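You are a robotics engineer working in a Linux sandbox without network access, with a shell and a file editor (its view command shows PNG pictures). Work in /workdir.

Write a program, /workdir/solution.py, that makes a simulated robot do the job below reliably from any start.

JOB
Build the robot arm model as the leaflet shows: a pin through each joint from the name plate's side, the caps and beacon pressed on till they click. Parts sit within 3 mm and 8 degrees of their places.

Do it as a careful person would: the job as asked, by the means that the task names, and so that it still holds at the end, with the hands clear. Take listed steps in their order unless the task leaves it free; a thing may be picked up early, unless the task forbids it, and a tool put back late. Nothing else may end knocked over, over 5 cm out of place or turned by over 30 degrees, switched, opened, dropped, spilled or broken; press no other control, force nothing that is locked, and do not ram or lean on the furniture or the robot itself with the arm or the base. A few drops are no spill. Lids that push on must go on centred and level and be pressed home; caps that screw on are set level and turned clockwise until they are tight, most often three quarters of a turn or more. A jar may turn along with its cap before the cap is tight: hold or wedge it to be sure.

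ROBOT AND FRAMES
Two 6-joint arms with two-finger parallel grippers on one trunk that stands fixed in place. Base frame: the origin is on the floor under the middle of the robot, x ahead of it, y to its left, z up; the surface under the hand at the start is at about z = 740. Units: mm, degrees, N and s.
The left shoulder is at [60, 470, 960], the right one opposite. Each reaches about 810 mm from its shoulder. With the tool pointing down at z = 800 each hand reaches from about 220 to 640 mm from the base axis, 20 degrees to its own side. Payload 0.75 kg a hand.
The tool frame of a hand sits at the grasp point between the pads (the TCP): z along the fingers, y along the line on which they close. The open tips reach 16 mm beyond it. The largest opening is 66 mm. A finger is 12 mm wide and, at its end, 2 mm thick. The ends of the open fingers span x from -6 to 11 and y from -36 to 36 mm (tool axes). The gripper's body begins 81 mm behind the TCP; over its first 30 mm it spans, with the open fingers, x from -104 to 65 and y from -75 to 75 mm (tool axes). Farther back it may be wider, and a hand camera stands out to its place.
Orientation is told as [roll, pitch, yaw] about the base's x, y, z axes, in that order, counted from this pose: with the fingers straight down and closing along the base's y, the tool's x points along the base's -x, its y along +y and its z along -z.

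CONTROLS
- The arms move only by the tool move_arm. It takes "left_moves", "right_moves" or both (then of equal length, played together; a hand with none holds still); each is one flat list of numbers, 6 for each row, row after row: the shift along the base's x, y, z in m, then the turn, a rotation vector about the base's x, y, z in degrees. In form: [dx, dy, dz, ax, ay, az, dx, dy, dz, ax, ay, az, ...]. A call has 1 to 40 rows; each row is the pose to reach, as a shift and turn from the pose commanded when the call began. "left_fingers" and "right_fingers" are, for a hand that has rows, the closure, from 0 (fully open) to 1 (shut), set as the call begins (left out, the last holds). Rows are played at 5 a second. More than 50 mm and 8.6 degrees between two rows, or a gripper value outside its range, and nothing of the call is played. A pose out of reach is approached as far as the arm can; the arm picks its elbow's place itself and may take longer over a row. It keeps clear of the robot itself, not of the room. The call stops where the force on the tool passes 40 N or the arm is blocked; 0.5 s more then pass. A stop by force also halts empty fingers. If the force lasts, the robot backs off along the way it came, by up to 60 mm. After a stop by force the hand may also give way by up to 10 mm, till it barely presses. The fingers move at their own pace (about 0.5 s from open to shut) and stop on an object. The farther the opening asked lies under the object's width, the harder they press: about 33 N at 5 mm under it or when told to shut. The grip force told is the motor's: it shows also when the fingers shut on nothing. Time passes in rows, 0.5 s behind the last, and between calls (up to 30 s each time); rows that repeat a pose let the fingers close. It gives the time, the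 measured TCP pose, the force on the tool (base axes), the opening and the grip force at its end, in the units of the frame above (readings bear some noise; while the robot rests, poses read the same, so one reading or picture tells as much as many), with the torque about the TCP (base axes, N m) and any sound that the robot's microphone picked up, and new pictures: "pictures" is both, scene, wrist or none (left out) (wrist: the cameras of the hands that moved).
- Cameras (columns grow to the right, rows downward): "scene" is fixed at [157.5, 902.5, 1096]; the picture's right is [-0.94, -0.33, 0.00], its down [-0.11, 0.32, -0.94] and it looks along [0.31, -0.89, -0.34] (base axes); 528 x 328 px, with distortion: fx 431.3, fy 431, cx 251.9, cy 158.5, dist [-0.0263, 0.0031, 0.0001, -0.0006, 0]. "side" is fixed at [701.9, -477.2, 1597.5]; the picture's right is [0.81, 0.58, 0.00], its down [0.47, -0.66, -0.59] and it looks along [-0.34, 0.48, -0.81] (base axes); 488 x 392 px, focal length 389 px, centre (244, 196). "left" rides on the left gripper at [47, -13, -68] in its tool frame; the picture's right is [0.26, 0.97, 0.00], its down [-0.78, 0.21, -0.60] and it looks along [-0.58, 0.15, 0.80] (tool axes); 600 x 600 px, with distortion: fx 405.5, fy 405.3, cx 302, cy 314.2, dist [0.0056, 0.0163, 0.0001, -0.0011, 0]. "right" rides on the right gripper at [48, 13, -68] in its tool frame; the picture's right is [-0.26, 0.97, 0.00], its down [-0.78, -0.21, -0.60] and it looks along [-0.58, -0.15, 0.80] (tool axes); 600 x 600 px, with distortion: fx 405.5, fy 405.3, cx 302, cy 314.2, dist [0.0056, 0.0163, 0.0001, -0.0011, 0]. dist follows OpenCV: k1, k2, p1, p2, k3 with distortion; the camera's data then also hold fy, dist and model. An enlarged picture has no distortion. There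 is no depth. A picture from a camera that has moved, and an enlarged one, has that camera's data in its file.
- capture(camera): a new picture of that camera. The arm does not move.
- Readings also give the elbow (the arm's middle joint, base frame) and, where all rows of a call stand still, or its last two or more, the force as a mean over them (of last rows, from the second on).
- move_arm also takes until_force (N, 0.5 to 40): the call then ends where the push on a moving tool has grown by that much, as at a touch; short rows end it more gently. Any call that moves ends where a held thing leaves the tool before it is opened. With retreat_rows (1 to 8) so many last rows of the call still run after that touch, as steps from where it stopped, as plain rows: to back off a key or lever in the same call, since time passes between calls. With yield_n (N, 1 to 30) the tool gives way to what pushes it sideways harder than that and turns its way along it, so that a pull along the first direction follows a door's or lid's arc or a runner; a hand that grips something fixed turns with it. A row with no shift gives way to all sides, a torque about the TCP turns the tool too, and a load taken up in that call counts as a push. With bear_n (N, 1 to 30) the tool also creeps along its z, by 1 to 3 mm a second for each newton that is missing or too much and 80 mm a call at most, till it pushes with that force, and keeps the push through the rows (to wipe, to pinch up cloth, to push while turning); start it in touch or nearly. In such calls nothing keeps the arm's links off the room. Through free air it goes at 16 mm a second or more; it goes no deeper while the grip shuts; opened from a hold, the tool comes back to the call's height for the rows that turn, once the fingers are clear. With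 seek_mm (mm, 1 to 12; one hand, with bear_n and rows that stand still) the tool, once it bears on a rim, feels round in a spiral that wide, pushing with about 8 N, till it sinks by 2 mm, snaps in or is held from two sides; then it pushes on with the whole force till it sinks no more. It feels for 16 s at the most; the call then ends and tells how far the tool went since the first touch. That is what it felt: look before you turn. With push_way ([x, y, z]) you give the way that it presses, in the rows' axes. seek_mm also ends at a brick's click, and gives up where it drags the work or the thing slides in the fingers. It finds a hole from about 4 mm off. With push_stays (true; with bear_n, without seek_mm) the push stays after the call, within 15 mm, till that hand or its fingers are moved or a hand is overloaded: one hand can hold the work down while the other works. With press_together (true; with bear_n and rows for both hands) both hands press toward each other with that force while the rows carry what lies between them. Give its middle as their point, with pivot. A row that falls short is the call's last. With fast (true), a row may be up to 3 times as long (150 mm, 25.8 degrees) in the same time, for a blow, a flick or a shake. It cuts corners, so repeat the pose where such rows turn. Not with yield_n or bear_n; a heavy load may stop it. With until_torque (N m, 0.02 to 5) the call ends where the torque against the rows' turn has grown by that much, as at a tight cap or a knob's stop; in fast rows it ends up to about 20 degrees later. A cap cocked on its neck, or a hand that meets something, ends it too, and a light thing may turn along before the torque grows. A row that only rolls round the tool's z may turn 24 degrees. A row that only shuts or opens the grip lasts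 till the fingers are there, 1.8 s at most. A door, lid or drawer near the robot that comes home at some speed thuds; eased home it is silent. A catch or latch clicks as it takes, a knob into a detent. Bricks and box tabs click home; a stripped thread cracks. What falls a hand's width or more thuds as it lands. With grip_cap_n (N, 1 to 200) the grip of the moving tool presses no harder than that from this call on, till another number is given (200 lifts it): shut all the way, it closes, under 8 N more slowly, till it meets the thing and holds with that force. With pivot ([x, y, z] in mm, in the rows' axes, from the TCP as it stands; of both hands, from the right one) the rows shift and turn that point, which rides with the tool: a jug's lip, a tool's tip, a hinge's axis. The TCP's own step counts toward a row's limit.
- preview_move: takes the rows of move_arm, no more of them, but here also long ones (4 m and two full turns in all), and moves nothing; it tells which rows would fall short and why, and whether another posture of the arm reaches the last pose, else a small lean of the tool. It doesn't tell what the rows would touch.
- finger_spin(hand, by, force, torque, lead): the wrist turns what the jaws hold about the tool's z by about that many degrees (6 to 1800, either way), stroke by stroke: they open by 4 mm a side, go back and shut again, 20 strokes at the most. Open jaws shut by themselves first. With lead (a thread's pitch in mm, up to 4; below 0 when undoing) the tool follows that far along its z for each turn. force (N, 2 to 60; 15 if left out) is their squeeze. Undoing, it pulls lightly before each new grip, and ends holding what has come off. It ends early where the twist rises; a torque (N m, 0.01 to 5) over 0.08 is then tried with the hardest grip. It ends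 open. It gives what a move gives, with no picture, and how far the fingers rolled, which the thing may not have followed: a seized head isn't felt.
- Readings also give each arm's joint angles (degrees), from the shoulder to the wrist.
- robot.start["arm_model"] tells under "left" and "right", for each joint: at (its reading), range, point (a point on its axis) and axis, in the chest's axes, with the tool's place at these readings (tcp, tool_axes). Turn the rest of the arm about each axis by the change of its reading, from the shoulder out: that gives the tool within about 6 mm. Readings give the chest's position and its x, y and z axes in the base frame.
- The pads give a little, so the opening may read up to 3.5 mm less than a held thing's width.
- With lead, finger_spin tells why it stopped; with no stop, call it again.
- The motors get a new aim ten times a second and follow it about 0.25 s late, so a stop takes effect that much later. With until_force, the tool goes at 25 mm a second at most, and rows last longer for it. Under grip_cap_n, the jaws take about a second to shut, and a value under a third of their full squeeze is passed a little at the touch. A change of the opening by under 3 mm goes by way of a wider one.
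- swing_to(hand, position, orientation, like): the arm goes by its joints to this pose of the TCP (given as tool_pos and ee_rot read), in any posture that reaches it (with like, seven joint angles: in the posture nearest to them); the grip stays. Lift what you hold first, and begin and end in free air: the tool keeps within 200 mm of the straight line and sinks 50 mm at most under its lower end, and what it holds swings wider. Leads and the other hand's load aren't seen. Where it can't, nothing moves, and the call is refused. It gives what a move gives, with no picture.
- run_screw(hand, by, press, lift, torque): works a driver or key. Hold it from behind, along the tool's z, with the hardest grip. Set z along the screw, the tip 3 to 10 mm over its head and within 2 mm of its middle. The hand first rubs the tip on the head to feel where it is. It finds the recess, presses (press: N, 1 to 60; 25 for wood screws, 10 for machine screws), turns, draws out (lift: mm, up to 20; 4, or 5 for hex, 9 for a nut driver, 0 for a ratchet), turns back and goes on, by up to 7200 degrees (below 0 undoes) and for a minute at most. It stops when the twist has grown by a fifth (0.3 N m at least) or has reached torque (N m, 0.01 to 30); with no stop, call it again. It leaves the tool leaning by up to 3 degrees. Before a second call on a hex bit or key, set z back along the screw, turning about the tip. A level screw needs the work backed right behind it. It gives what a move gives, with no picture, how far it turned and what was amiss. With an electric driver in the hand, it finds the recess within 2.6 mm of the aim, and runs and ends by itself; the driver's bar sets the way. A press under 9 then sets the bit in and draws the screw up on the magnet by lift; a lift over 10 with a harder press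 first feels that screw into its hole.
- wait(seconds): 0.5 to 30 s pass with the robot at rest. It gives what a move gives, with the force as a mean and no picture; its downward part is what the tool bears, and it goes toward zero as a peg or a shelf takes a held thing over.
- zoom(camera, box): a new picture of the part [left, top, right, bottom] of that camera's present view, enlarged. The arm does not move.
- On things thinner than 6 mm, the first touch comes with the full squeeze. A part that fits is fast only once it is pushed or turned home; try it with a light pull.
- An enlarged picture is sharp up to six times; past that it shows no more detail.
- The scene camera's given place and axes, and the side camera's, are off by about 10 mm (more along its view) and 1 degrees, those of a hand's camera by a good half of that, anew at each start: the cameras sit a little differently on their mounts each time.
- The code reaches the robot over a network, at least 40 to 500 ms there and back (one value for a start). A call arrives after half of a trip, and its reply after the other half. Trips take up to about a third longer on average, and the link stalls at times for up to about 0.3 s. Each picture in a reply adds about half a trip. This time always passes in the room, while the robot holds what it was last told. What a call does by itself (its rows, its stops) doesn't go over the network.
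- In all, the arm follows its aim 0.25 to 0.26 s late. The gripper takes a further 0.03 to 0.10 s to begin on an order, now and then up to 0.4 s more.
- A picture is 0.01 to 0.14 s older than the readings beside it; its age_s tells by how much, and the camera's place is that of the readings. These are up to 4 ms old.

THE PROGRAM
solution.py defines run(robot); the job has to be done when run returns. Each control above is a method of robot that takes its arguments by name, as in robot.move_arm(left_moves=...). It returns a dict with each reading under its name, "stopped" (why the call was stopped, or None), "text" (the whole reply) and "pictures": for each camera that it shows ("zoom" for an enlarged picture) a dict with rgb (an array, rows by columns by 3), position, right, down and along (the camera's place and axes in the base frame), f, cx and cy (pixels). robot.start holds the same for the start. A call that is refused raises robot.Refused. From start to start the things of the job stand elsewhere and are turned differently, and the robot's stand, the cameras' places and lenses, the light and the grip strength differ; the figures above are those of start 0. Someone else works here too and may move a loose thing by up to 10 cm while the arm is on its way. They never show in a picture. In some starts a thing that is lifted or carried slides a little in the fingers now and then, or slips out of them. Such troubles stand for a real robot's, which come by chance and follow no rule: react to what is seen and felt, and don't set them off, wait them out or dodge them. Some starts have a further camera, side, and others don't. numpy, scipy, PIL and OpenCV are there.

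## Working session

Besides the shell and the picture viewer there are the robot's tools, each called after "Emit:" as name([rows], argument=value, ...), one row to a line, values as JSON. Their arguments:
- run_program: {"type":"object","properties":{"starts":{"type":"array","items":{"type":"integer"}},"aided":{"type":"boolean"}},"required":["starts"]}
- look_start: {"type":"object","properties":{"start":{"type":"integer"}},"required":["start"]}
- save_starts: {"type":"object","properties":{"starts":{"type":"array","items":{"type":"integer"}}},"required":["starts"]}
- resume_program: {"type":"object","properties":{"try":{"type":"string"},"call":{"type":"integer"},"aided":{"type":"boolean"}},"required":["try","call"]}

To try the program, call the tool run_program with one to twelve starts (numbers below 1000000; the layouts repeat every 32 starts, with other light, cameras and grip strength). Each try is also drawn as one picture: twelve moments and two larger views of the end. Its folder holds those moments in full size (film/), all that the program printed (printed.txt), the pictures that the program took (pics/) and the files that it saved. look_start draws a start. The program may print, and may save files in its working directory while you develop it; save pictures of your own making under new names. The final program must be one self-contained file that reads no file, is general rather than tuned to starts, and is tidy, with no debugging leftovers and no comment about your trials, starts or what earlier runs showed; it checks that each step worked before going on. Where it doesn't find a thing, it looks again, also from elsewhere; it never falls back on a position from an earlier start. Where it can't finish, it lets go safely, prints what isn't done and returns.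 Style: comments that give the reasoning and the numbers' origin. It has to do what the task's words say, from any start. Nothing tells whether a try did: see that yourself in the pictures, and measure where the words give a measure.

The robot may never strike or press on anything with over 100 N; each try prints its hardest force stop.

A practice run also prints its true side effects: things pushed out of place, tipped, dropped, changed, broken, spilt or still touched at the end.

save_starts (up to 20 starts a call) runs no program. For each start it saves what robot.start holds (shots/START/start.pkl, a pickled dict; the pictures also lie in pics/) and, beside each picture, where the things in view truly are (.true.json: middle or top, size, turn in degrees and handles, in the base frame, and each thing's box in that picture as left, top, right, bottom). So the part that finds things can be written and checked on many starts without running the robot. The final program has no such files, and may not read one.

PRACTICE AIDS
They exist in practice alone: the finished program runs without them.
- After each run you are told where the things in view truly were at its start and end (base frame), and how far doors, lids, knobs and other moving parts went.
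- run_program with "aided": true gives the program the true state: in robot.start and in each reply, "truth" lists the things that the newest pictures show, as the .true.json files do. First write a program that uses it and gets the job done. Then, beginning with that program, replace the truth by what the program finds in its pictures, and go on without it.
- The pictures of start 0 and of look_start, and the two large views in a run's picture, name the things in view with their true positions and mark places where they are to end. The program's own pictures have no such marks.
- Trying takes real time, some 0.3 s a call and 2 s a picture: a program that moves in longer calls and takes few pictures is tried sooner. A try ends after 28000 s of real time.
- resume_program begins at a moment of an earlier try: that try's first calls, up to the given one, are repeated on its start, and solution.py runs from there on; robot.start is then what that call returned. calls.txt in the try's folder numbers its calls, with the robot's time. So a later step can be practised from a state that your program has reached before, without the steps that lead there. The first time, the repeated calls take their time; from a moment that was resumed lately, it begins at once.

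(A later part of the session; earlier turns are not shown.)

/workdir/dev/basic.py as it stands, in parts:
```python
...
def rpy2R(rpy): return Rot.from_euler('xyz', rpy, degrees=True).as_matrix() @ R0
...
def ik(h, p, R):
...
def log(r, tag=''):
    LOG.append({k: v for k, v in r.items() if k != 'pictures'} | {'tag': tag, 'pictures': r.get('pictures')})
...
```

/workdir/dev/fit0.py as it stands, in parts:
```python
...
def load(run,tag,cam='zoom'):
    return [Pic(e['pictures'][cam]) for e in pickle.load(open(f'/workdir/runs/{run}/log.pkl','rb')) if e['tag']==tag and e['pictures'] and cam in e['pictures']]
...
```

View /tmp/m0.png

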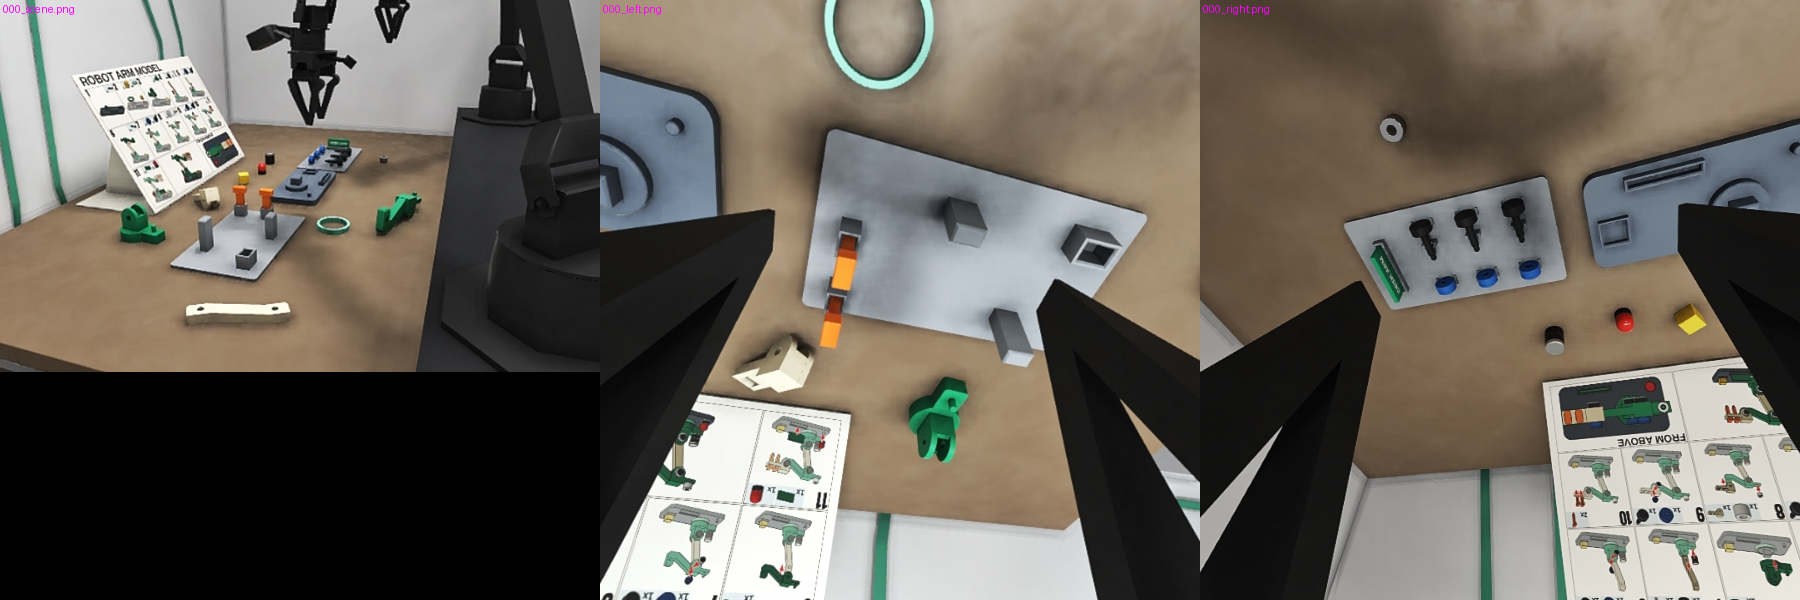

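View /tmp/m1.png

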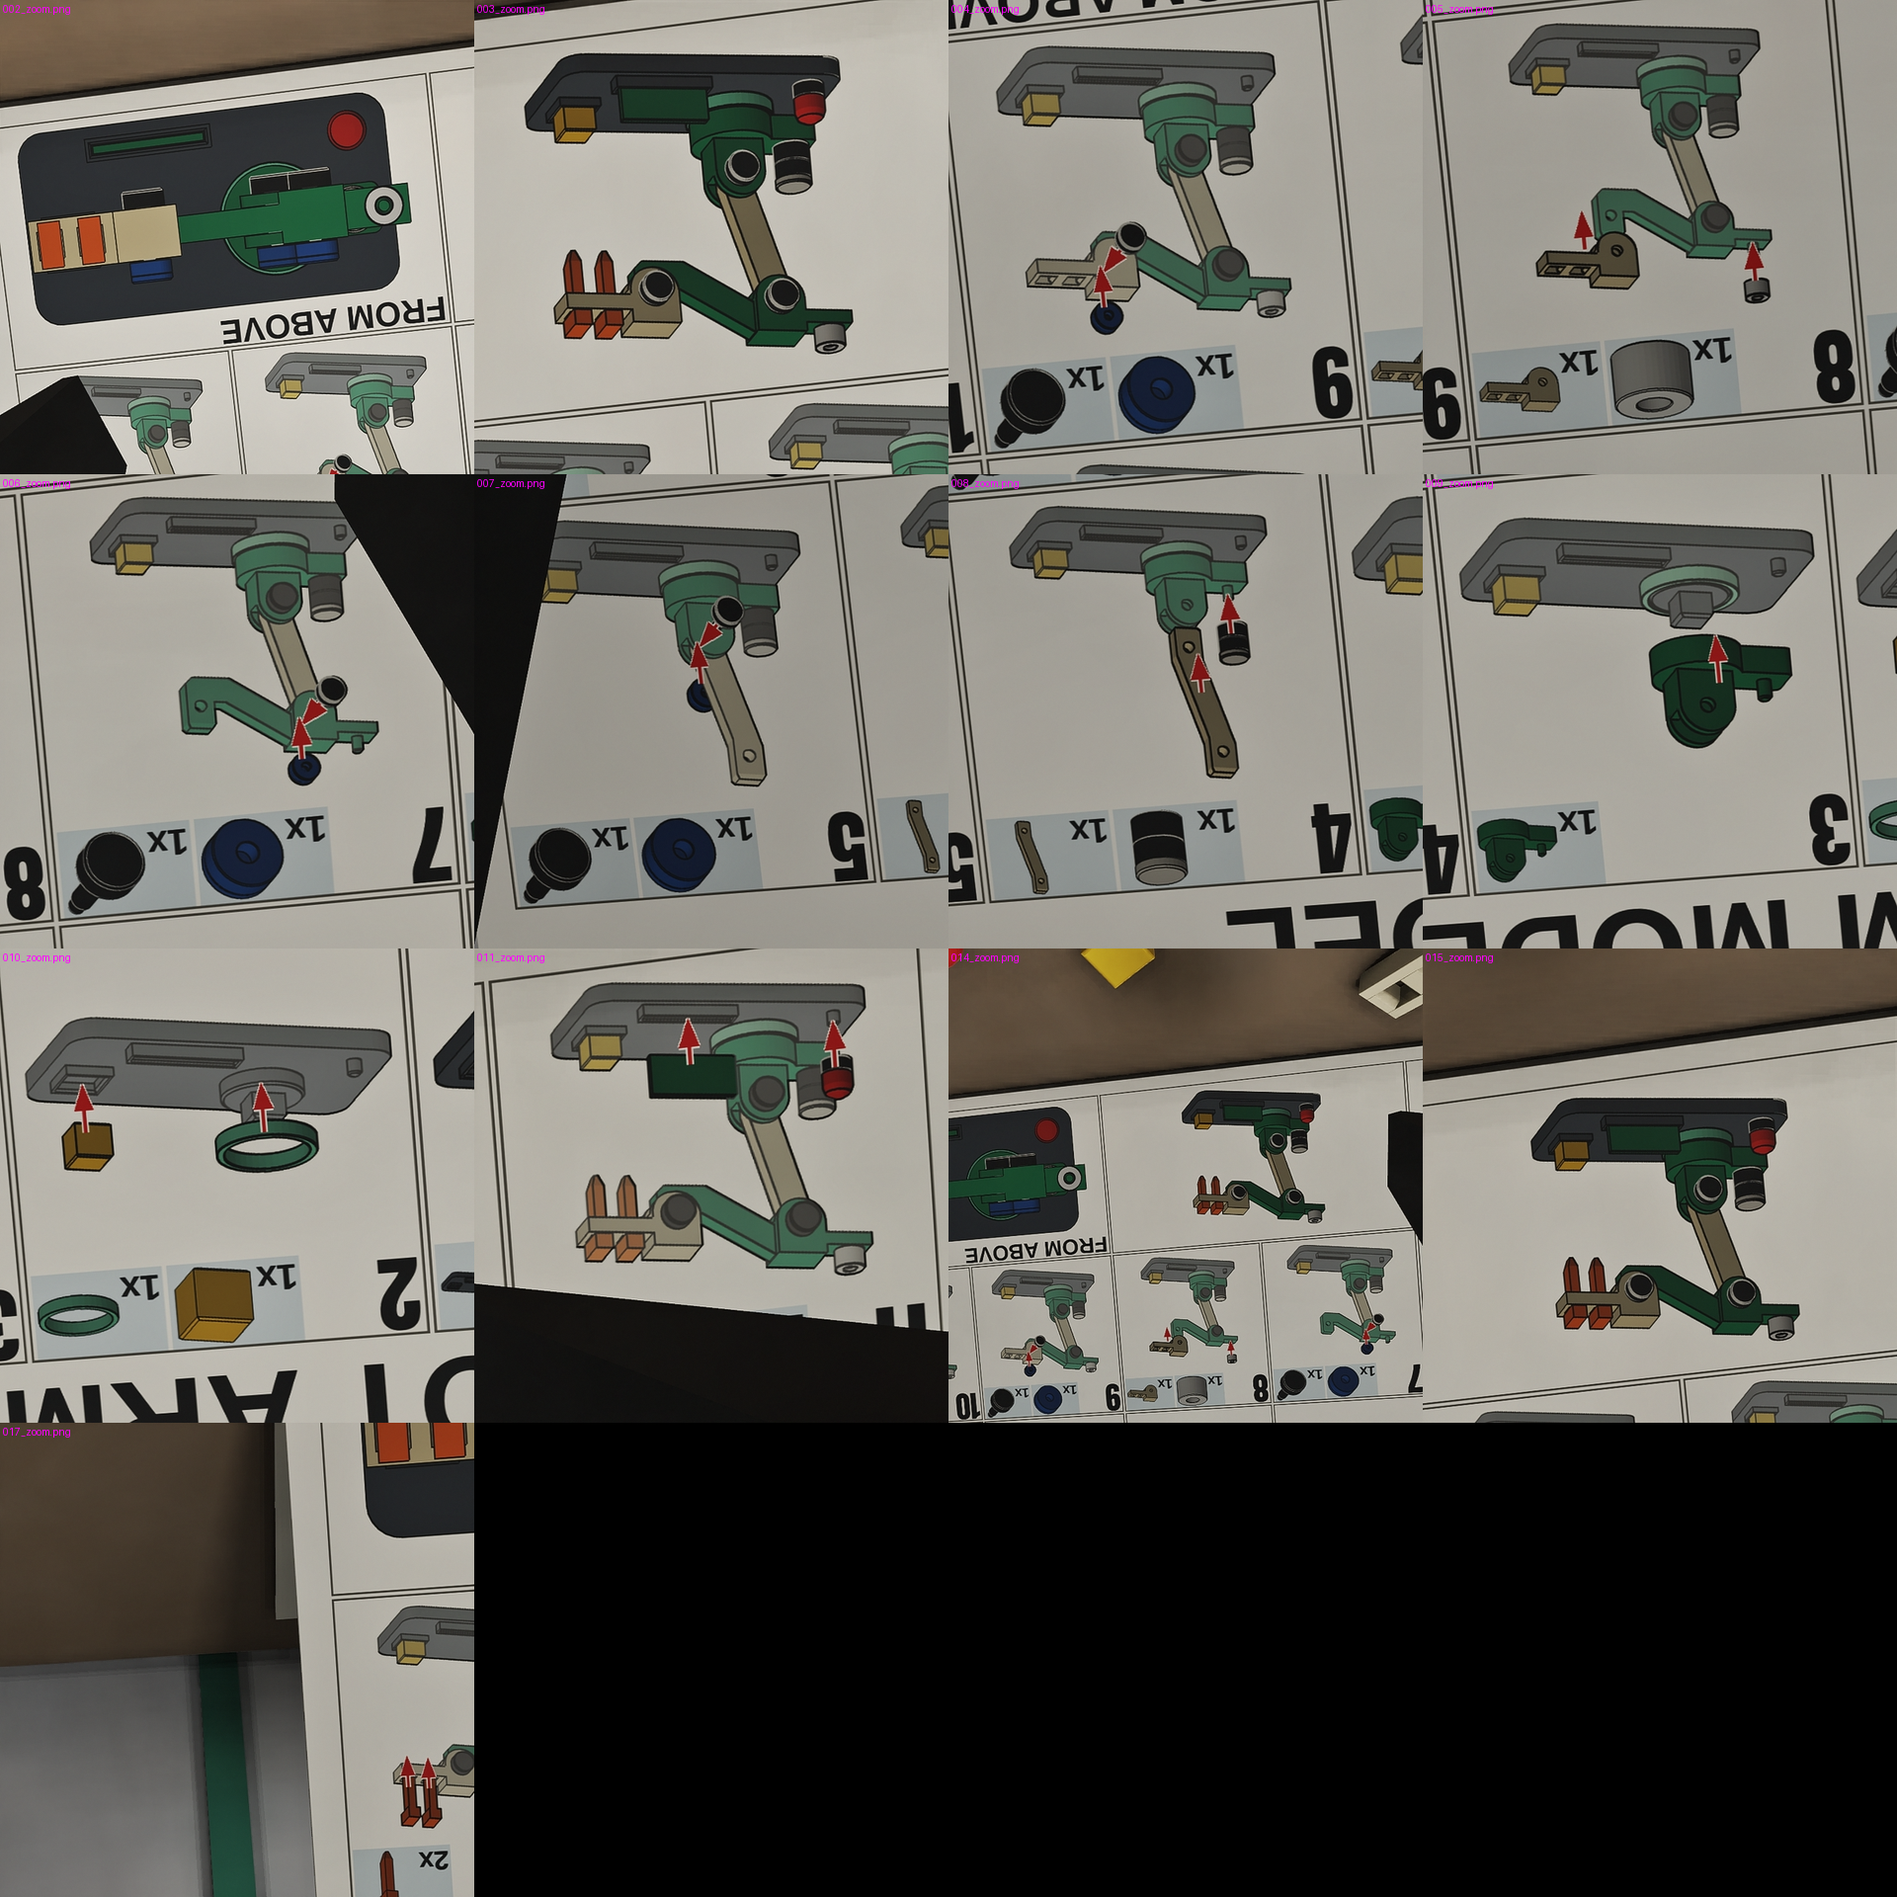

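View /tmp/m2.png

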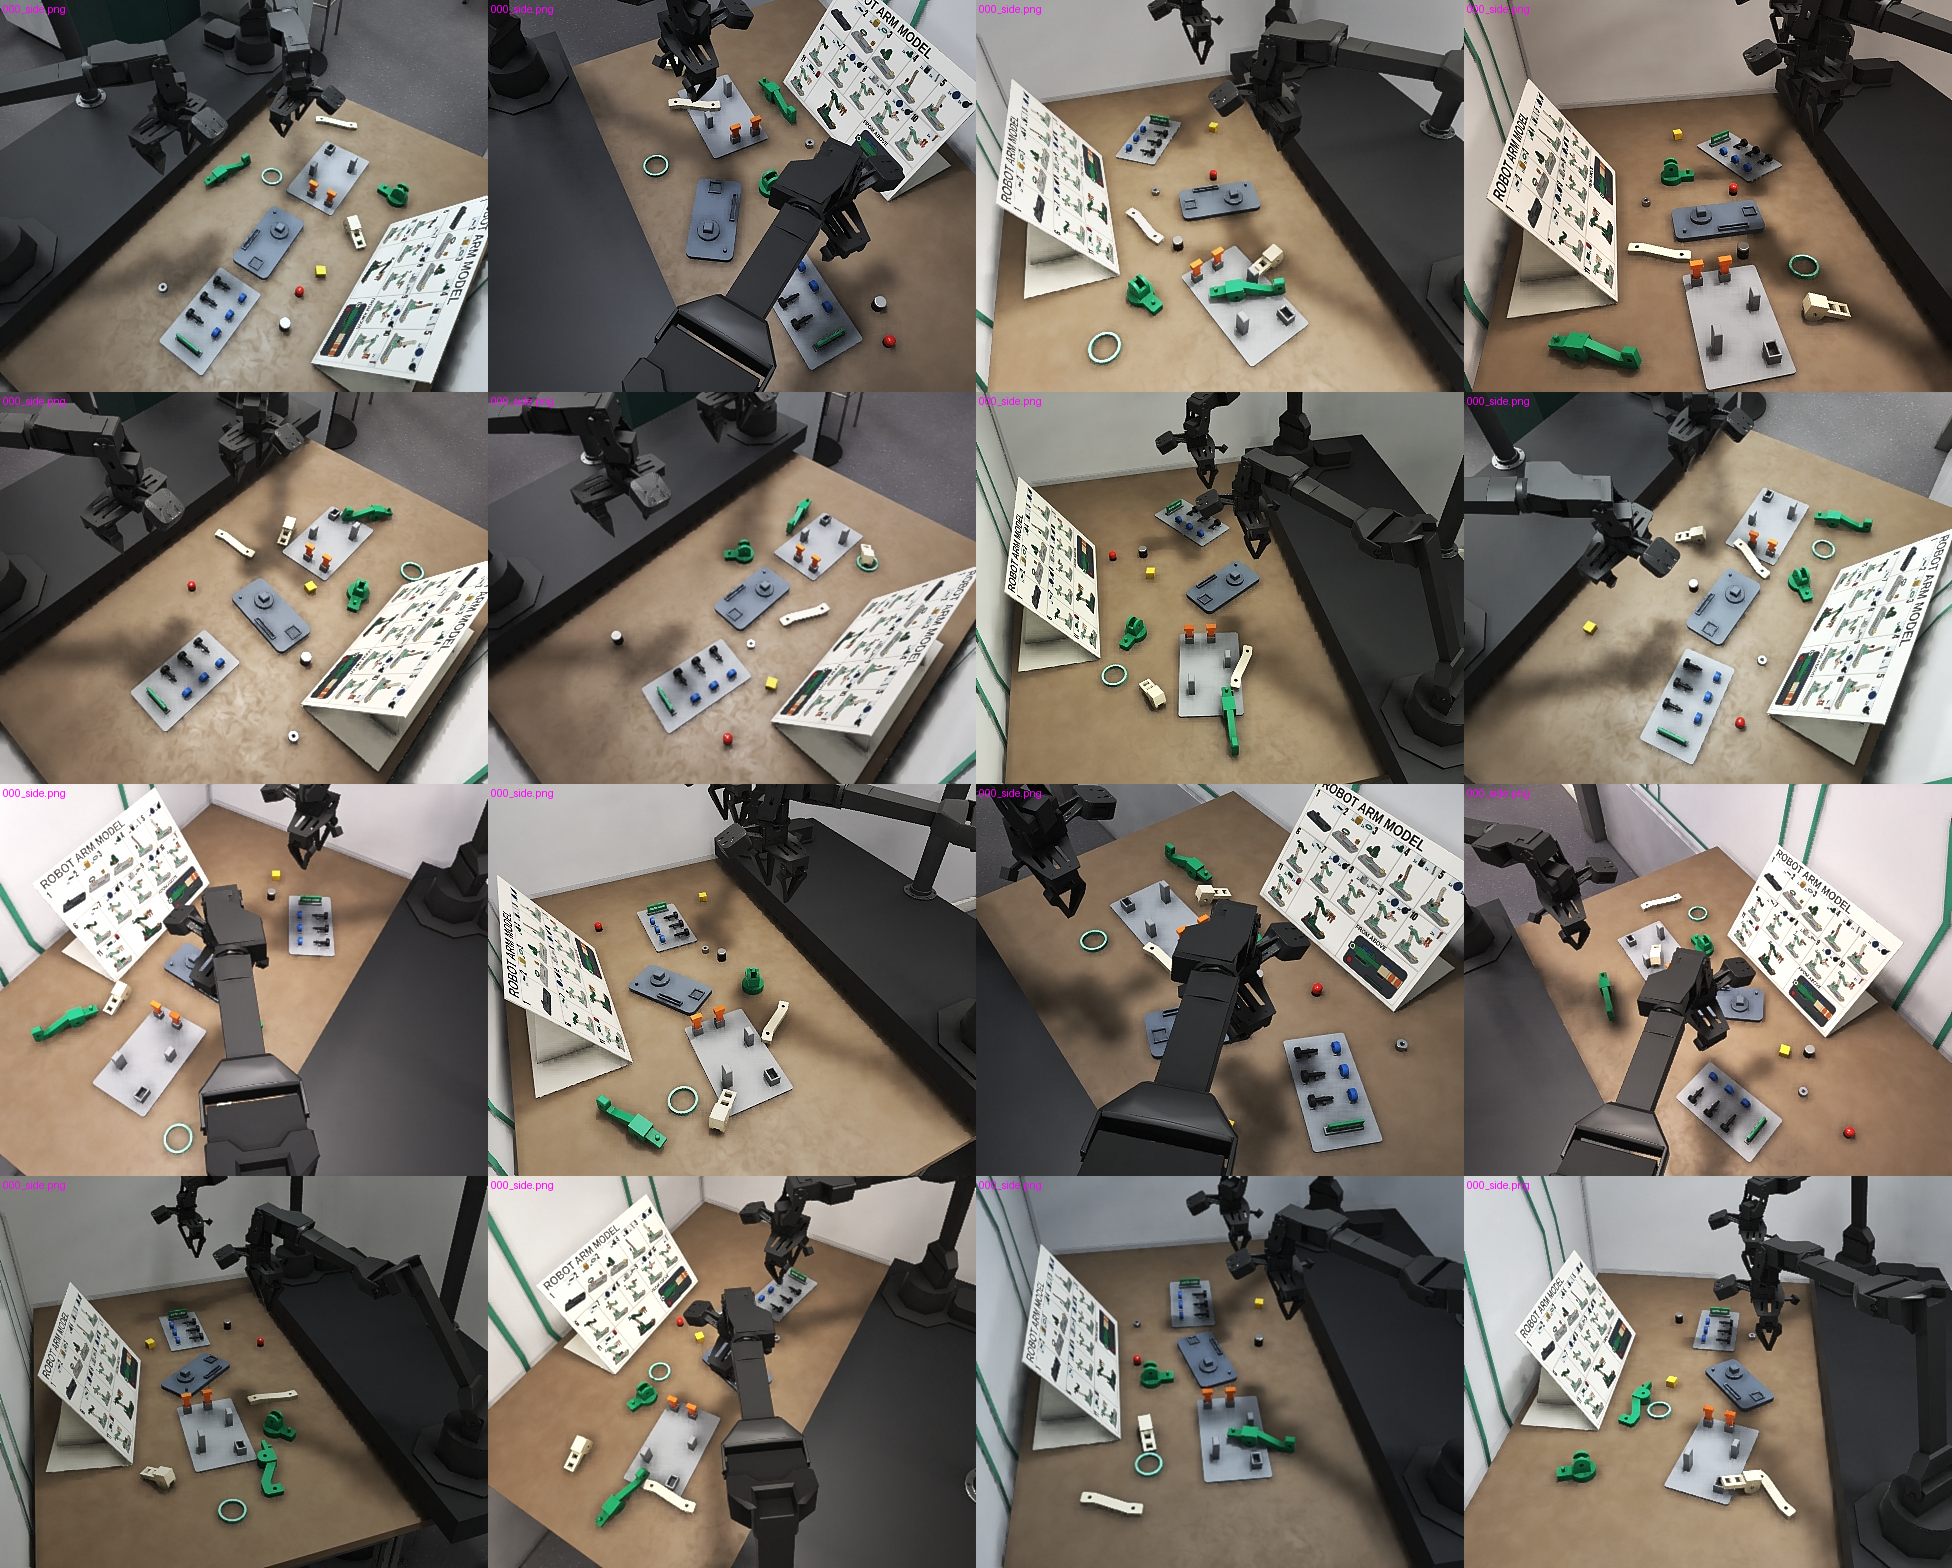

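```bash
cd /workdir && cat dev/f3.py dev/f6.py dev/f7.py dev/g2.py; sed -n '/^def run/,$p' solution.py; ls /tmp/cal.pkl; python dev/f7.py; tail -5 runs/009_start0/calls.txt
```

```text
from fit0 import *
import fit0
from scipy.optimize import least_squares
def nominal(h):
    s=1 if h=='left' else -1
    U,_,V=np.linalg.svd(np.c_[[.256*s,.967,0],[-.776,.205*s,-.597],[-.577,.152*s,.802]]);return pose(U@V,[47.3,-12.5*s,-68])
pics=load('007_start0','fingers','left');ws=[66.1,50.1,33.1,22,13.1,0]
def tri(obs,C):
    A=np.zeros((3,3));b=np.zeros(3)
    for w,s,uv in obs:
        d=unit(C[:3,:3]@np.r_[(np.array(uv)-pics[0].c)/pics[0].f,1])*[1,s,1];o=C[:3,3]*[1,s,1]-[0,w/2,0];M=np.eye(3)-np.outer(d,d);A+=M;b+=M@o
    return np.linalg.solve(A,b)
C=nominal('left')
print(tri([(66.1,-1,(174,210)),(33.1,-1,(250,230))],C),tri([(66.1,1,(457,279)),(33.1,1,(390,264))],C))
print(tri([(66.1,-1,(172,251)),(33.1,-1,(244,266))],C),tri([(66.1,1,(438,315)),(33.1,1,(375,298))],C))
print(tri([(66.1,-1,(139,265)),(33.1,-1,(226,297))],C),tri([(66.1,1,(472,348)),(33.1,1,(401,332))],C))
def finger(P): return np.array([(P.xa,P.y0,16),(P.xa,P.y0+P.t0,16),(P.xb,P.y0,16),(P.xb,P.y0+P.t0,16),(P.xr,P.y1,-45),(P.xr,P.y2,-45),(P.xl,P.y1,-45),(P.xl,P.y2,-45)])
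def jaws(P,w): f=finger(P)+[0,w/2,0]; return Shape([f,f*[1,-1,1]],spacing=1)
P=NS(xa=5,xb=-5,y0=0,t0=1.5,xr=28,xl=-25,y1=0,y2=19)
T=inv(C);p=pics[0];p.dark*=0;T=search(p,jaws(P,66.1),T,30)
def clip(sh,T):
    k=(apply(T,sh.edge)[:,2]>15)&(sh.edge[:,2]>-38)
    for a in ('edge','edge_way','face1','face2','hollow','sharp'): setattr(sh,a,getattr(sh,a)[k])
    return sh
keys=['xb','t0','xr','xl','y1','y2','y0']
for L in (30,30,25,20,20,14,14,10,6,4,3,2):
    ms=[]
    for p,w in list(zip(pics,ws))[:5]:
        sh=clip(jaws(P,w),T);
        if L>6: sh.sharp[:]=False
        idx,m,w0=measure(p,sh,T,L,False);V=sh.corners;e=sh.edge[idx];d=sh.edge_way[idx]
        dist=norm(np.cross(V[None]-e[:,None],d[:,None]));ab=np.argsort(dist,1)[:,:2];sa=norm(e-V[ab[:,0]])/norm(V[ab[:,1]]-V[ab[:,0]]);ms.append((p,w,ab,sa,m,w0))
    def res(x):
        Q=NS(P,**{k:P[k]+v for k,v in zip(keys,x[6:])});T2=step(T,x[:6],np.zeros(3));r=[x[6:]*.3]
        for p,w,ab,sa,m,w0 in ms:
            f=finger(Q)+[0,w/2,0];V=apply(T2,np.vstack([f,f*[1,-1,1]]));a,b=V[ab[:,0]],V[ab[:,1]];e=a+(b-a)*sa[:,None];uv=p.proj(e);t=unit(p.proj(e+.1*unit(b-a))-uv);r.append(w0*((m-uv)[:,0]*t[:,1]-(m-uv)[:,1]*t[:,0]))
        return np.concatenate(r)
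    s=least_squares(res,np.zeros(6+len(keys)),loss='cauchy',f_scale=L/4,x_scale=[1,1,1,.01,.01,.01]+[1]*len(keys));P=NS(P,**{k:P[k]+v for k,v in zip(keys,s.x[6:])});T=step(T,s.x[:6],np.zeros(3))
print(np.median(np.abs(s.fun)),{k:round(float(v),2) for k,v in P.items()},inv(T)[:3,3],rotvec(inv(T)@inv(C)))
ims=[overlay(p,clip(jaws(P,w),T),T) for p,w in list(zip(pics,ws))[::2]]
out={}
for h in ('left','right'):
  L=[]
  for st in range(32):
    d=pickle.load(open(f'../shots/{st}/start.pkl','rb'));p=Pic(d['pictures'][h]);p.dark*=0;p.img=np.minimum(p.img,55)*3;T0=inv(nominal(h));sh=clip(jaws(P,d[h+'_width']),T0);sh.sharp[:]=False
    T=fit(p,sh,search(p,sh,T0,45),(30,20,20,14,14,10,10,6,6),False);p.img=Pic(d['pictures'][h]).img;T=fit(p,sh,T,(4,3,3,2,2,2),False);L.append(np.r_[inv(T)[:3,3]-nominal(h)[:3,3],rotvec(inv(T)@inv(nominal(h)))])
  L=np.array(L);print(h,np.median(L,0),L.std(0),L.min(0),L.max(0))
sheet(ims,'/workdir/pics/l1.png',3,450)
from fit0 import *
import basic
BASE2=NS(BASE,x0=-61.8,kx=109.4,kz=20,sx=62.2,sy=-46.1,sa=30.6,sl=1.2,kw=2.9,sw=2.9)
sh=base(BASE2)
def nominal(h):
    s=1 if h=='left' else -1
    U,_,V=np.linalg.svd(np.c_[[.256*s,.967,0],[-.776,.205*s,-.597],[-.577,.152*s,.802]]);return pose(U@V,[47.3,-12.5*s,-68])
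FING=np.array([(8.81,-.12,17.67),(8.81,1.55,17.67),(-1.12,-.12,16.74),(-1.12,1.55,16.74),(20.3,6.41,-42.52),(20.3,29.48,-42.52),(-24.24,6.41,-46.7),(-24.24,29.48,-46.7)])
if __name__=='__main__':
  out={}
  for run in ('008_start0','008_start2'):
    L=pickle.load(open(f'../runs/{run}/log.pkl','rb'));t=L[0]['truth'][0];W=place(sh,t['centre'],rot(Z,t['yaw']))
    for h in ('left','right'):
        E=[e for e in L if e['tag']==h];dark=cv2.dilate((np.median([e['pictures'][h]['rgb'].max(2) for e in E],0)<45).astype(np.uint8),np.ones((9,9)));rows=[]
        for e in E:
            p=Pic(e['pictures'][h]);p.dark=dark;best=None
            for dz in (-12,0,12):
                T=inv(moved(p.T,[0,0,dz]))@W;T=fit(p,sh,search(p,sh,T,55),(14,10,8,6,4,3,2,2))
                idx,m,w=measure(p,sh,T,2);P,uv,n=geom(p,sh,T,idx);r=((m-uv)*n).sum(1);sc=(w*(np.abs(r)<.6)).sum()
                if best is None or sc>best[0]: best=(sc,T,np.mean(np.abs(r)<.6))
            C=W@inv(best[1]);rows.append(dict(q=basic.joints(e,h),C=C,Cr=p.T,ok=best[2],F=e[h+'_contact_force'],M=e[h+'_torque'],cmd=e['cmd'],tool=pose(basic.rpy2R(e[h+'_ee_rot']),e[h+'_tool_pos'])))
        out[run,h]=rows;print(run,h,np.array([r['ok'] for r in rows]))
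        print(np.array([np.r_[r['C'][:3,3]-r['Cr'][:3,3],rotvec(r['C']@inv(r['Cr']))] for r in rows[::2]]).round(1).T)
  pickle.dump(out,open('/tmp/cal.pkl','wb'))
from f6 import *
from scipy.optimize import least_squares
D=pickle.load(open('/tmp/cal.pkl','rb'))
def tw(x): return pose(Rotation.from_rotvec(x[3:],degrees=True).as_matrix(),x[:3])
for (run,h),rows in D.items():
    for i,r in enumerate(rows): r['dir']=np.sign(r['q']-rows[i-1]['q']) if i else np.zeros(6)
    rows=[r for r in rows[1:] if r['ok']>.65]
    for mode in ('off','off+back','off+back+world'):
        def res(x):
            out=[x[:6]/20,x[6:12]/[20,20,20,3,3,3],x[12:18]/(5 if 'back' in mode else 1e-3),x[18:24]/([50,50,50,10,10,10] if 'world' in mode else [.5,.5,.01,.01,.01,.5])]
            for r in rows:
                p,R=basic.fk(h,r['q']+x[:6]+x[12:18]*r['dir']);Tt=shift(450,0,740)@tw(x[18:24])@shift(-450,0,-740)@pose(R,p);M=nominal(h)@tw(x[6:12]);Tm=r['C']@inv(M)
                out.append(np.r_[Tt[:3,3]-Tm[:3,3],3*rotvec(Tt@inv(Tm))])
            return np.concatenate(out)
        s=least_squares(res,np.zeros(24));e=s.fun[24:].reshape(-1,6)/[1,1,1,3,3,3]
        print(run,h,mode,'rms',e.std(0),'\n   off',s.x[:6],'mount',s.x[6:12],'back',s.x[12:18],'W',s.x[18:])
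exec(open('g1.py').read().split("h='left'")[0])
src=open('g1.py').read();exec('def grav'+src.split('def grav')[1].split("for h in")[0])
for i,e in enumerate(L):
    if e['stopped']: print(i,e['stopped'],e['right_tool_pos'],e['right_joint angles'],e['left_tool_pos'],e['qc'],L[i-1]['qc'])
    for l in e['text'].split('\n'):
        if 'reach' in l or 'longer' in l: print(i,l[:200])
h='left'
S=[e for e in L if e['tag']==h];Q=np.array([qq(e,h) for e in S]);C=np.array([e['qc'] for e in S]);dC=np.diff(C,axis=0);Dr=np.sign(dC);Q,C=Q[1:],C[1:];G=[grav(h,q) for q in Q];E=[]
for j in range(6):
    g=np.array([x[j] for x in G]).reshape(len(Q),-1);A=np.c_[np.ones(len(Q)),Dr[:,j],g];y=Q[:,j]-C[:,j];c=np.linalg.lstsq(A,y,rcond=None)[0];sag=g@c[2:]
    A2=np.c_[A,Dr[:,j]*np.abs(sag)];c2=np.linalg.lstsq(A2,y,rcond=None)[0];E.append(y-A2@c2)
E=np.array(E).T
X=np.array([np.kron(np.eye(2),Rz(q[0]))@jac(h,q)@np.radians(e)*[1000,1000,1000,57.3,57.3,57.3] for q,e in zip(Q,E)]);print('resid r,t,z',X.std(0));print(np.corrcoef(E.T))
X=np.array([np.kron(np.eye(2),Rz(q[0]))@jac(h,q)@np.radians(e)*[1000,1000,1000,57.3,57.3,57.3] for q,e in zip((Q+C)/2,Q-C)])
for i in np.lexsort((C[:,1],Dr[:,2],Dr[:,1]))[::2]: print(C[i].round(0),dC[i].round(0),(Q-C)[i],X[i].round(1))
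def run(robot):
    b = Bot(robot);rng=np.random.default_rng(1);t0=time.time()
    log(robot.start,'start')
    for h in ('left','right'):
        r=sync(b,h,[420,-250*SG[h],950],rpy2R([0,0,0]));log(r,'sync');print(r['text'].replace('\n',' | '))
    print(robot.preview_move(left_moves=[0,0,0,0,0,0,.5,0,0,0,0,0])['text'])
    for h in ('left','right'):
        q=ik(h,*b.cmd[h]);n=0
        while n<(90 if h=='left' else 50):
            q2=q+rng.choice([-1,1],6)*rng.uniform([2,4,3,3,3,3],[5,10,14,14,14,30]);p,R=fk(h,q2)
            K=np.array([p+R@np.array(k) for k in [(0,36,16),(0,-36,16)]+[(x,y,-90) for x in (-104,65) for y in (-75,75)]])
            if q2[2]<25 or q2[1]>62 or abs(q2[3])>60 or not 25<q2[4]<115 or K[:,2].min()<850 or K[:,0].max()>620 or K[:,0].min()<220 or abs(q2[5])>165 or p[2]>1030 or R[2,2]>-.5 or p[1]*SG[h]>0: continue
            log(qgo(b,h,[q+(q2-q)*k/6 for k in (1,2,3,4,5,6,6,6)]),h);q=q2;n+=1
        if h=='right': break
        jgo(b,h,[420,60,900],rpy2R([0,0,0]));q=ik(h,*b.cmd[h])
        for j,(st,n) in enumerate(((.05,12),(.15,22),(.1,18),(.1,12),(.1,12),(.2,8))):
            e=np.eye(6)[j];q=q+3*e;log(qgo(b,h,[q,q,q]),f'j{j}')
            for k in range(n): q=q-st*e;log(qgo(b,h,[q]),f'j{j}')
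        q=q+[2,3,-3,3,3,3];log(qgo(b,h,[q]),'settle')
        for k in range(4): log(robot.wait(seconds=.5*2**k),'settle')
        jgo(b,h,[420,250,950],rpy2R([0,0,0]))
    save();print(time.time()-t0)
/tmp/cal.pkl
008_start0 left off rms [0.5  0.51 0.74 0.08 0.14 0.05] 
   off [ 1.01  0.33 -0.06 -3.06 -0.17  2.  ] mount [-1.94 -2.7  -0.73 -0.36 -0.35 -0.27] back [-0. -0.  0.  0.  0.  0.] W [ 0.28 -0.32 -0.    0.   -0.   -0.11]
008_start0 left off+back rms [0.5  0.52 0.72 0.08 0.14 0.06] 
   off [ 1.02  0.38 -0.12 -3.07 -0.17  2.03] mount [-1.95 -2.57 -0.95 -0.36 -0.36 -0.27] back [-0.01 -0.01  0.02  0.    0.03  0.  ] W [ 0.25 -0.28 -0.    0.   -0.   -0.13]
008_start0 left off+back+world rms [0.37 0.29 0.45 0.08 0.14 0.05] 
   off [ 0.91  0.47 -0.12 -2.79 -0.13  2.29] mount [-2.05 -2.48 -1.03 -0.36 -0.38 -0.3 ] back [-0.01 -0.01 -0.01  0.01  0.01  0.  ] W [ 1.27 -0.54  1.15  0.19 -0.44 -0.51]
008_start0 right off rms [0.57 0.95 1.06 0.14 0.14 0.12] 
   off [ 1.4   0.99 -1.02 -4.86  1.41  1.37] mount [-3.77 -2.88  8.69  0.02 -0.02  0.11] back [-0. -0.  0.  0. -0.  0.] W [ 1.99  2.43  0.   -0.01 -0.   -0.61]
008_start0 right off+back rms [0.62 0.83 0.9  0.15 0.16 0.17] 
   off [ 1.41  1.19 -1.29 -4.91  1.5   1.28] mount [-3.82 -2.68  8.33  0.03 -0.02  0.11] back [-0.05  0.    0.13 -0.01  0.02  0.08] W [ 1.66  2.05  0.   -0.01  0.   -0.64]
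008_start0 right off+back+world rms [0.45 0.41 0.42 0.12 0.13 0.12] 
   off [ 1.06  0.69 -0.32 -4.54  1.17  1.28] mount [-3.8  -3.1   8.96  0.04  0.04  0.15] back [-0.02 -0.    0.03 -0.04  0.03  0.08] W [ 2.53  5.09  1.13 -0.31 -0.4  -0.3 ]
008_start2 left off rms [1.32 2.22 3.45 0.63 0.39 0.28] 
   off [-2.7  -1.6   1.65  8.03 -1.64  1.64] mount [-0.66  1.43  6.45 -0.12 -0.35 -0.29] back [ 0. -0.  0. -0. -0.  0.] W [-1.13  1.4  -0.   -0.   -0.   -0.22]
008_start2 left off+back rms [1.25 2.2  3.31 0.62 0.38 0.28] 
   off [-2.71 -1.52  1.49  8.01 -1.52  1.56] mount [-0.8   1.14  6.65 -0.14 -0.37 -0.3 ] back [ 0.03 -0.1   0.03 -0.02 -0.04  0.1 ] W [-1.2   1.5  -0.   -0.   -0.   -0.25]
008_start2 left off+back+world rms [1.18 2.12 3.34 0.6  0.37 0.27] 
   off [-2.6  -0.99  0.78  8.02 -1.13  1.33] mount [-0.6   2.29  5.27 -0.08 -0.35 -0.28] back [ 0.01 -0.09  0.05  0.01 -0.04  0.08] W [-0.45  2.58 -0.16 -0.34 -0.18  0.09]
008_start2 right off rms [0.38 0.64 0.56 0.13 0.1  0.07] 
   off [ 0.46 -0.23  0.26 -0.71 -0.93  2.5 ] mount [-1.07  2.24  3.83  0.59  0.22  0.26] back [ 0. -0. -0. -0.  0. -0.] W [-0.41 -0.47 -0.    0.    0.   -0.16]
008_start2 right off+back rms [0.36 0.61 0.55 0.13 0.1  0.08] 
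   off [ 0.46 -0.3   0.31 -0.71 -0.91  2.52] mount [-1.1   2.    4.24  0.59  0.22  0.26] back [ 0.04 -0.   -0.    0.01  0.   -0.03] W [-0.33 -0.37 -0.    0.    0.   -0.17]
008_start2 right off+back+world rms [0.37 0.52 0.53 0.14 0.1  0.05] 
   off [ 0.45 -0.29  0.11 -0.82 -0.79  2.4 ] mount [-1.13  2.23  3.82  0.59  0.21  0.25] back [ 0.03  0.   -0.    0.01 -0.01  0.02] W [-1.37 -0.35 -1.63  0.07  0.16 -0.24]
236 422.0 s move_arm
237 424.4 s move_arm
238 426.7 s move_arm
239 429.0 s move_arm
240 431.4 s move_arm
```

```bash
cd /workdir/dev && cat > g3.py <<'E'
from basic import *
np.set_printoptions(precision=2,suppress=True,linewidth=200)
L=pickle.load(open('../runs/009_start0/log.pkl','rb'));h='left'
print(L[1]['text']); print({k:v for k,v in L[3].items() if k not in('text','truth')})
for tag in ('j0','j1','j4','j5','settle'):
    S=[e for e in L if e['tag']==tag];print(tag)
    for e in S[:14]:
        q=ik(h,np.array(e[h+'_tool_pos']),rpy2R(e[h+'_ee_rot']));print(e['qc']-S[0]['qc'],q-S[0]['qc'],e[h+'_contact_force'],e[h+'_torque'])
E
python g3.py
```

```text
t: 1.1
left_tool_pos: [419.2, 248.6, 935.1]
left_ee_rot: [1.1, 1.7, 0.0]
left_contact_force: [6.5, -4.4, 0.3]
left_torque: [0.11, 0.12, 0.0]
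left_width: 66.2
left_grip_force: 0.0
left_joint angles: [31.7, 17.0, 0.0, 91.5, 0.0, 73.5, 31.5]
left_elbow: [183.6, 396.9, 1232.0]
right_tool_pos: [312.3, -166.4, 1064.8]
right_ee_rot: [-0.5, 0.5, 0.0]
right_contact_force: [-0.3, 0.1, 0.2]
right_torque: [-0.05, 0.01, -0.02]
right_width: 66.1
right_grip_force: 0.0
right_joint angles: [50.2, 7.3, 0.0, 79.9, 0.1, 93.5, 50.2]
right_elbow: [120.3, -390.4, 1251.3]
chest position: [0.0, -0.1, 960.1]
chest axes: [[1.0, 0.0, 0.0], [0.0, 1.0, 0.0], [0.0, 0.0, 1.0]]
{'stopped': None, 't': 5.0, 'left_tool_pos': [402.4, 255.1, 874.4], 'left_ee_rot': [-8.5, 8.8, -8.0], 'left_contact_force': [1.2, -0.5, 2.0], 'left_mean force': [1.57, -0.48, 2.06], 'left_torque': [0.03, 0.03, -0.02], 'left_width': 66.2, 'left_grip_force': 0.1, 'left_joint angles': [26.8, 20.7, 0.0, 99.2, 11.9, 66.1, 13.9], 'left_elbow': [206.6, 394.9, 1216.6], 'right_tool_pos': [418.7, -249.5, 948.1], 'right_ee_rot': [-0.2, 0.5, 0.0], 'right_contact_force': [0.7, 0.2, 1.7], 'right_mean force': [0.47, 0.47, 2.07], 'right_torque': [-0.09, 0.14, -0.05], 'right_width': 66.1, 'right_grip_force': 0.0, 'right_joint angles': [31.5, 15.1, 0.0, 91.7, 0.1, 73.8, 31.4], 'right_elbow': [173.1, -400.4, 1233.1], "left joints allow a turn about the tool's z of": [180.0, -160.0], 'chest position': [0.0, -0.1, 960.1], 'chest axes': [[1.0, 0.0, 0.0], [0.0, 1.0, 0.0], [0.0, 0.0, 1.0]], 'cmd': (array([402.81, 255.67, 874.52]), array([[-0.98,  0.12, -0.17],
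       [ 0.14,  0.98, -0.13],
       [ 0.15, -0.15, -0.98]])), 'qc': array([26.58, 20.69, 99.32, 12.1 , 66.02, 13.59]), 'tag': 'left', 'pictures': {}}
j0
[0. 0. 0. 0. 0. 0.] [-0.28  2.33  0.29 -0.06 -0.14 -0.1 ] [-0.6, 0.3, -1.6] [-0.1, -0.02, -0.02]
[-0.05  0.    0.    0.    0.    0.  ] [-0.24  2.29  0.3  -0.13 -0.17 -0.05] [0.8, -0.2, -2.0] [-0.06, -0.03, -0.01]
[-0.1  0.   0.   0.   0.   0. ] [-0.26  2.2   0.39 -0.07 -0.25 -0.18] [3.3, -2.6, -2.0] [0.01, 0.09, 0.05]
[-0.15  0.    0.    0.    0.    0.  ] [-0.17  2.2   0.42 -0.06 -0.27 -0.09] [1.9, -1.9, -0.8] [0.01, 0.01, 0.0]
[-0.2  0.   0.   0.   0.   0. ] [-0.17  2.19  0.4  -0.06 -0.24 -0.09] [2.4, -2.0, -0.7] [0.05, 0.06, 0.02]
[-0.25  0.    0.    0.    0.    0.  ] [-0.17  2.2   0.34 -0.06 -0.19 -0.08] [3.9, -5.1, -1.2] [0.03, 0.04, -0.01]
[-0.3  0.   0.   0.   0.   0. ] [-0.17  2.19  0.33 -0.06 -0.18 -0.08] [4.2, -3.9, 0.0] [0.05, 0.05, -0.01]
[-0.35  0.    0.    0.    0.    0.  ] [-0.15  2.17  0.3  -0.14 -0.19 -0.05] [1.1, -2.1, -1.0] [-0.01, 0.01, 0.0]
[-0.4  0.   0.   0.   0.   0. ] [-0.3   2.12  0.4  -0.07 -0.32 -0.11] [5.6, -6.4, 0.1] [0.07, 0.14, -0.02]
[-0.45  0.    0.    0.    0.    0.  ] [-0.31  2.09  0.41 -0.05 -0.01  0.07] [-3.6, 3.4, -1.4] [-0.09, -0.11, -0.06]
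[-0.5  0.   0.   0.   0.   0. ] [-0.38  2.03  0.46  0.02 -0.08 -0.  ] [1.0, -1.1, -0.5] [0.07, 0.01, 0.03]
[-0.55  0.    0.    0.    0.    0.  ] [-0.55  1.99  0.48  0.02 -0.06  0.02] [-2.9, 3.0, -1.4] [-0.17, -0.12, 0.01]
[-0.6  0.   0.   0.   0.   0. ] [-0.57  2.02  0.35  0.02  0.05 -0.  ] [-2.7, 1.5, -2.0] [-0.08, -0.11, 0.01]
j1
[0. 0. 0. 0. 0. 0.] [ 0.05  0.23  0.35  0.01 -0.25  0.01] [2.1, -2.9, 2.4] [0.08, 0.09, -0.06]
[ 0.   -0.15  0.    0.    0.    0.  ] [ 0.07  0.28  0.4  -0.06 -0.27  0.03] [-1.5, 1.8, 0.7] [-0.09, -0.05, 0.03]
[ 0.  -0.3  0.   0.   0.   0. ] [ 0.05  0.44  0.36 -0.04 -0.11  0.  ] [-5.6, 7.2, -0.1] [-0.12, -0.06, -0.03]
[ 0.   -0.45  0.    0.    0.    0.  ] [ 0.04  0.5   0.22 -0.03  0.1  -0.01] [-2.3, 3.1, 0.2] [0.04, 0.07, 0.0]
[ 0.  -0.6  0.   0.   0.   0. ] [ 0.09  0.43  0.29 -0.11  0.05  0.04] [-7.7, 8.8, -0.4] [-0.13, -0.07, 0.01]
[ 0.   -0.75  0.    0.    0.    0.  ] [ 0.04  0.44  0.24 -0.05 -0.13 -0.01] [-1.0, 1.4, -0.1] [-0.07, -0.07, 0.04]
[ 0.  -0.9  0.   0.   0.   0. ] [ 0.04  0.44  0.24 -0.05 -0.13 -0.01] [-1.5, 2.3, -0.6] [-0.08, -0.11, -0.02]
[ 0.   -1.05  0.    0.    0.    0.  ] [ 0.06  0.41  0.28 -0.12 -0.06  0.02] [-2.9, 2.6, -1.4] [-0.08, -0.08, 0.06]
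[ 0.  -1.2  0.   0.   0.   0. ] [ 0.06  0.45  0.16 -0.11  0.15  0.02] [-2.9, 4.5, -1.5] [-0.15, -0.08, -0.02]
[ 0.   -1.35  0.    0.    0.    0.  ] [ 0.05  0.49  0.06  0.03  0.21 -0.01] [-3.1, 2.4, -1.3] [0.06, -0.03, -0.02]
[ 0.  -1.5  0.   0.   0.   0. ] [ 0.05  0.43  0.1   0.03  0.22 -0.01] [-2.8, 4.7, -2.3] [-0.07, -0.13, -0.03]
[ 0.   -1.65  0.    0.    0.    0.  ] [ 0.1   0.42 -0.04 -0.   -0.19  0.05] [5.9, -5.9, 1.0] [0.06, 0.09, 0.01]
[ 0.  -1.8  0.   0.   0.   0. ] [ 0.08  0.42 -0.06  0.15 -0.03  0.01] [1.9, -3.5, -0.9] [-0.11, -0.09, 0.0]
[ 0.   -1.95  0.    0.    0.    0.  ] [ 0.1   0.42 -0.03  0.09  0.16  0.04] [4.3, -5.9, 0.0] [0.07, 0.07, -0.01]
j4
[0. 0. 0. 0. 0. 0.] [-0.18  2.11 -0.18  0.23 -0.08 -0.08] [0.8, -0.1, -1.5] [-0.16, -0.03, -0.01]
[ 0.   0.   0.   0.  -0.1  0. ] [-0.18  2.1  -0.19  0.23 -0.06 -0.08] [0.8, -1.1, -0.9] [-0.14, -0.06, -0.01]
[ 0.   0.   0.   0.  -0.2  0. ] [-0.16  2.1  -0.22  0.23 -0.03 -0.06] [0.9, -0.9, -0.2] [-0.15, -0.06, 0.02]
[ 0.   0.   0.   0.  -0.3  0. ] [-0.16  2.1  -0.22  0.23 -0.03 -0.06] [3.3, -5.1, 1.1] [0.04, 0.06, -0.01]
[ 0.   0.   0.   0.  -0.4  0. ] [-0.16  2.06 -0.15  0.23 -0.06 -0.06] [-0.7, 0.4, -0.7] [-0.05, 0.0, 0.0]
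[ 0.   0.   0.   0.  -0.5  0. ] [-0.13  2.08 -0.21  0.09 -0.15 -0.01] [-0.3, 0.0, -0.8] [-0.01, 0.01, 0.0]
[ 0.   0.   0.   0.  -0.6  0. ] [-0.12  2.   -0.09  0.08 -0.35  0.01] [2.8, -3.7, 0.9] [0.06, 0.09, -0.02]
[ 0.   0.   0.   0.  -0.7  0. ] [-0.11  1.98 -0.07  0.08 -0.34  0.01] [-4.4, 5.4, -1.7] [-0.13, -0.06, -0.02]
[ 0.   0.   0.   0.  -0.8  0. ] [-0.11  2.01  0.02  0.33 -1.05 -0.  ] [5.6, -6.8, 0.0] [0.11, 0.07, 0.02]
[ 0.   0.   0.   0.  -0.9  0. ] [-0.1   2.    0.06  0.33 -1.07  0.  ] [5.9, -6.9, 0.7] [0.12, 0.07, -0.02]
[ 0.  0.  0.  0. -1.  0.] [-0.1   1.96  0.13  0.33 -1.11  0.01] [0.3, -0.5, -0.3] [0.01, -0.05, 0.0]
[ 0.   0.   0.   0.  -1.1  0. ] [-0.11  1.98  0.09  0.33 -1.08 -0.  ] [-2.0, 1.9, -1.8] [-0.03, -0.1, 0.05]
[ 0.   0.   0.   0.  -1.2  0. ] [-0.1   1.95  0.1   0.17 -1.34  0.04] [2.3, -3.3, 0.4] [0.06, 0.11, 0.01]
j5
[0. 0. 0. 0. 0. 0.] [-0.13  1.91  0.16  0.24 -0.23 -0.3 ] [1.1, -3.1, -0.1] [-0.02, -0.04, -0.03]
[ 0.   0.   0.   0.   0.  -0.2] [-0.13  1.91  0.16  0.24 -0.23 -0.3 ] [2.2, -1.8, 0.4] [0.0, -0.05, -0.02]
[ 0.   0.   0.   0.   0.  -0.4] [-0.13  1.91  0.16  0.24 -0.23 -0.3 ] [2.3, -2.7, -0.2] [0.03, -0.07, -0.01]
[ 0.   0.   0.   0.   0.  -0.6] [-0.11  1.87  0.28  0.27 -0.37 -0.79] [5.8, -7.6, 1.2] [0.17, 0.05, 0.0]
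[ 0.   0.   0.   0.   0.  -0.8] [-0.14  1.91  0.22  0.34 -0.3  -0.83] [3.8, -4.9, 0.9] [0.09, 0.05, -0.01]
[ 0.  0.  0.  0.  0. -1.] [-0.15  1.89  0.26  0.34 -0.31 -0.84] [3.5, -4.8, 0.6] [0.06, 0.04, -0.03]
[ 0.   0.   0.   0.   0.  -1.2] [-0.16  1.86  0.34  0.36 -0.42 -1.36] [4.3, -6.0, 0.7] [0.11, 0.07, 0.01]
[ 0.   0.   0.   0.   0.  -1.4] [-0.17  1.84  0.37  0.36 -0.44 -1.37] [4.8, -5.2, -0.5] [0.09, -0.01, 0.02]
[ 0.   0.   0.   0.   0.  -1.6] [-0.12  1.87  0.35  0.02 -0.19 -1.48] [-1.0, 0.2, -1.4] [-0.16, -0.04, 0.01]
settle
[0. 0. 0. 0. 0. 0.] [-0.44  0.44  1.12 -0.01 -0.64 -0.66] [-7.9, 9.4, -0.8] [-0.08, -0.1, 0.0]Traceback (most recent call last):
  File "/workdir/dev/g3.py", line 8, in <module>
    q=ik(h,np.array(e[h+'_tool_pos']),rpy2R(e[h+'_ee_rot']));print(e['qc']-S[0]['qc'],q-S[0]['qc'],e[h+'_contact_force'],e[h+'_torque'])
                                                                   ~^^^^^^
KeyError: 'qc'
```

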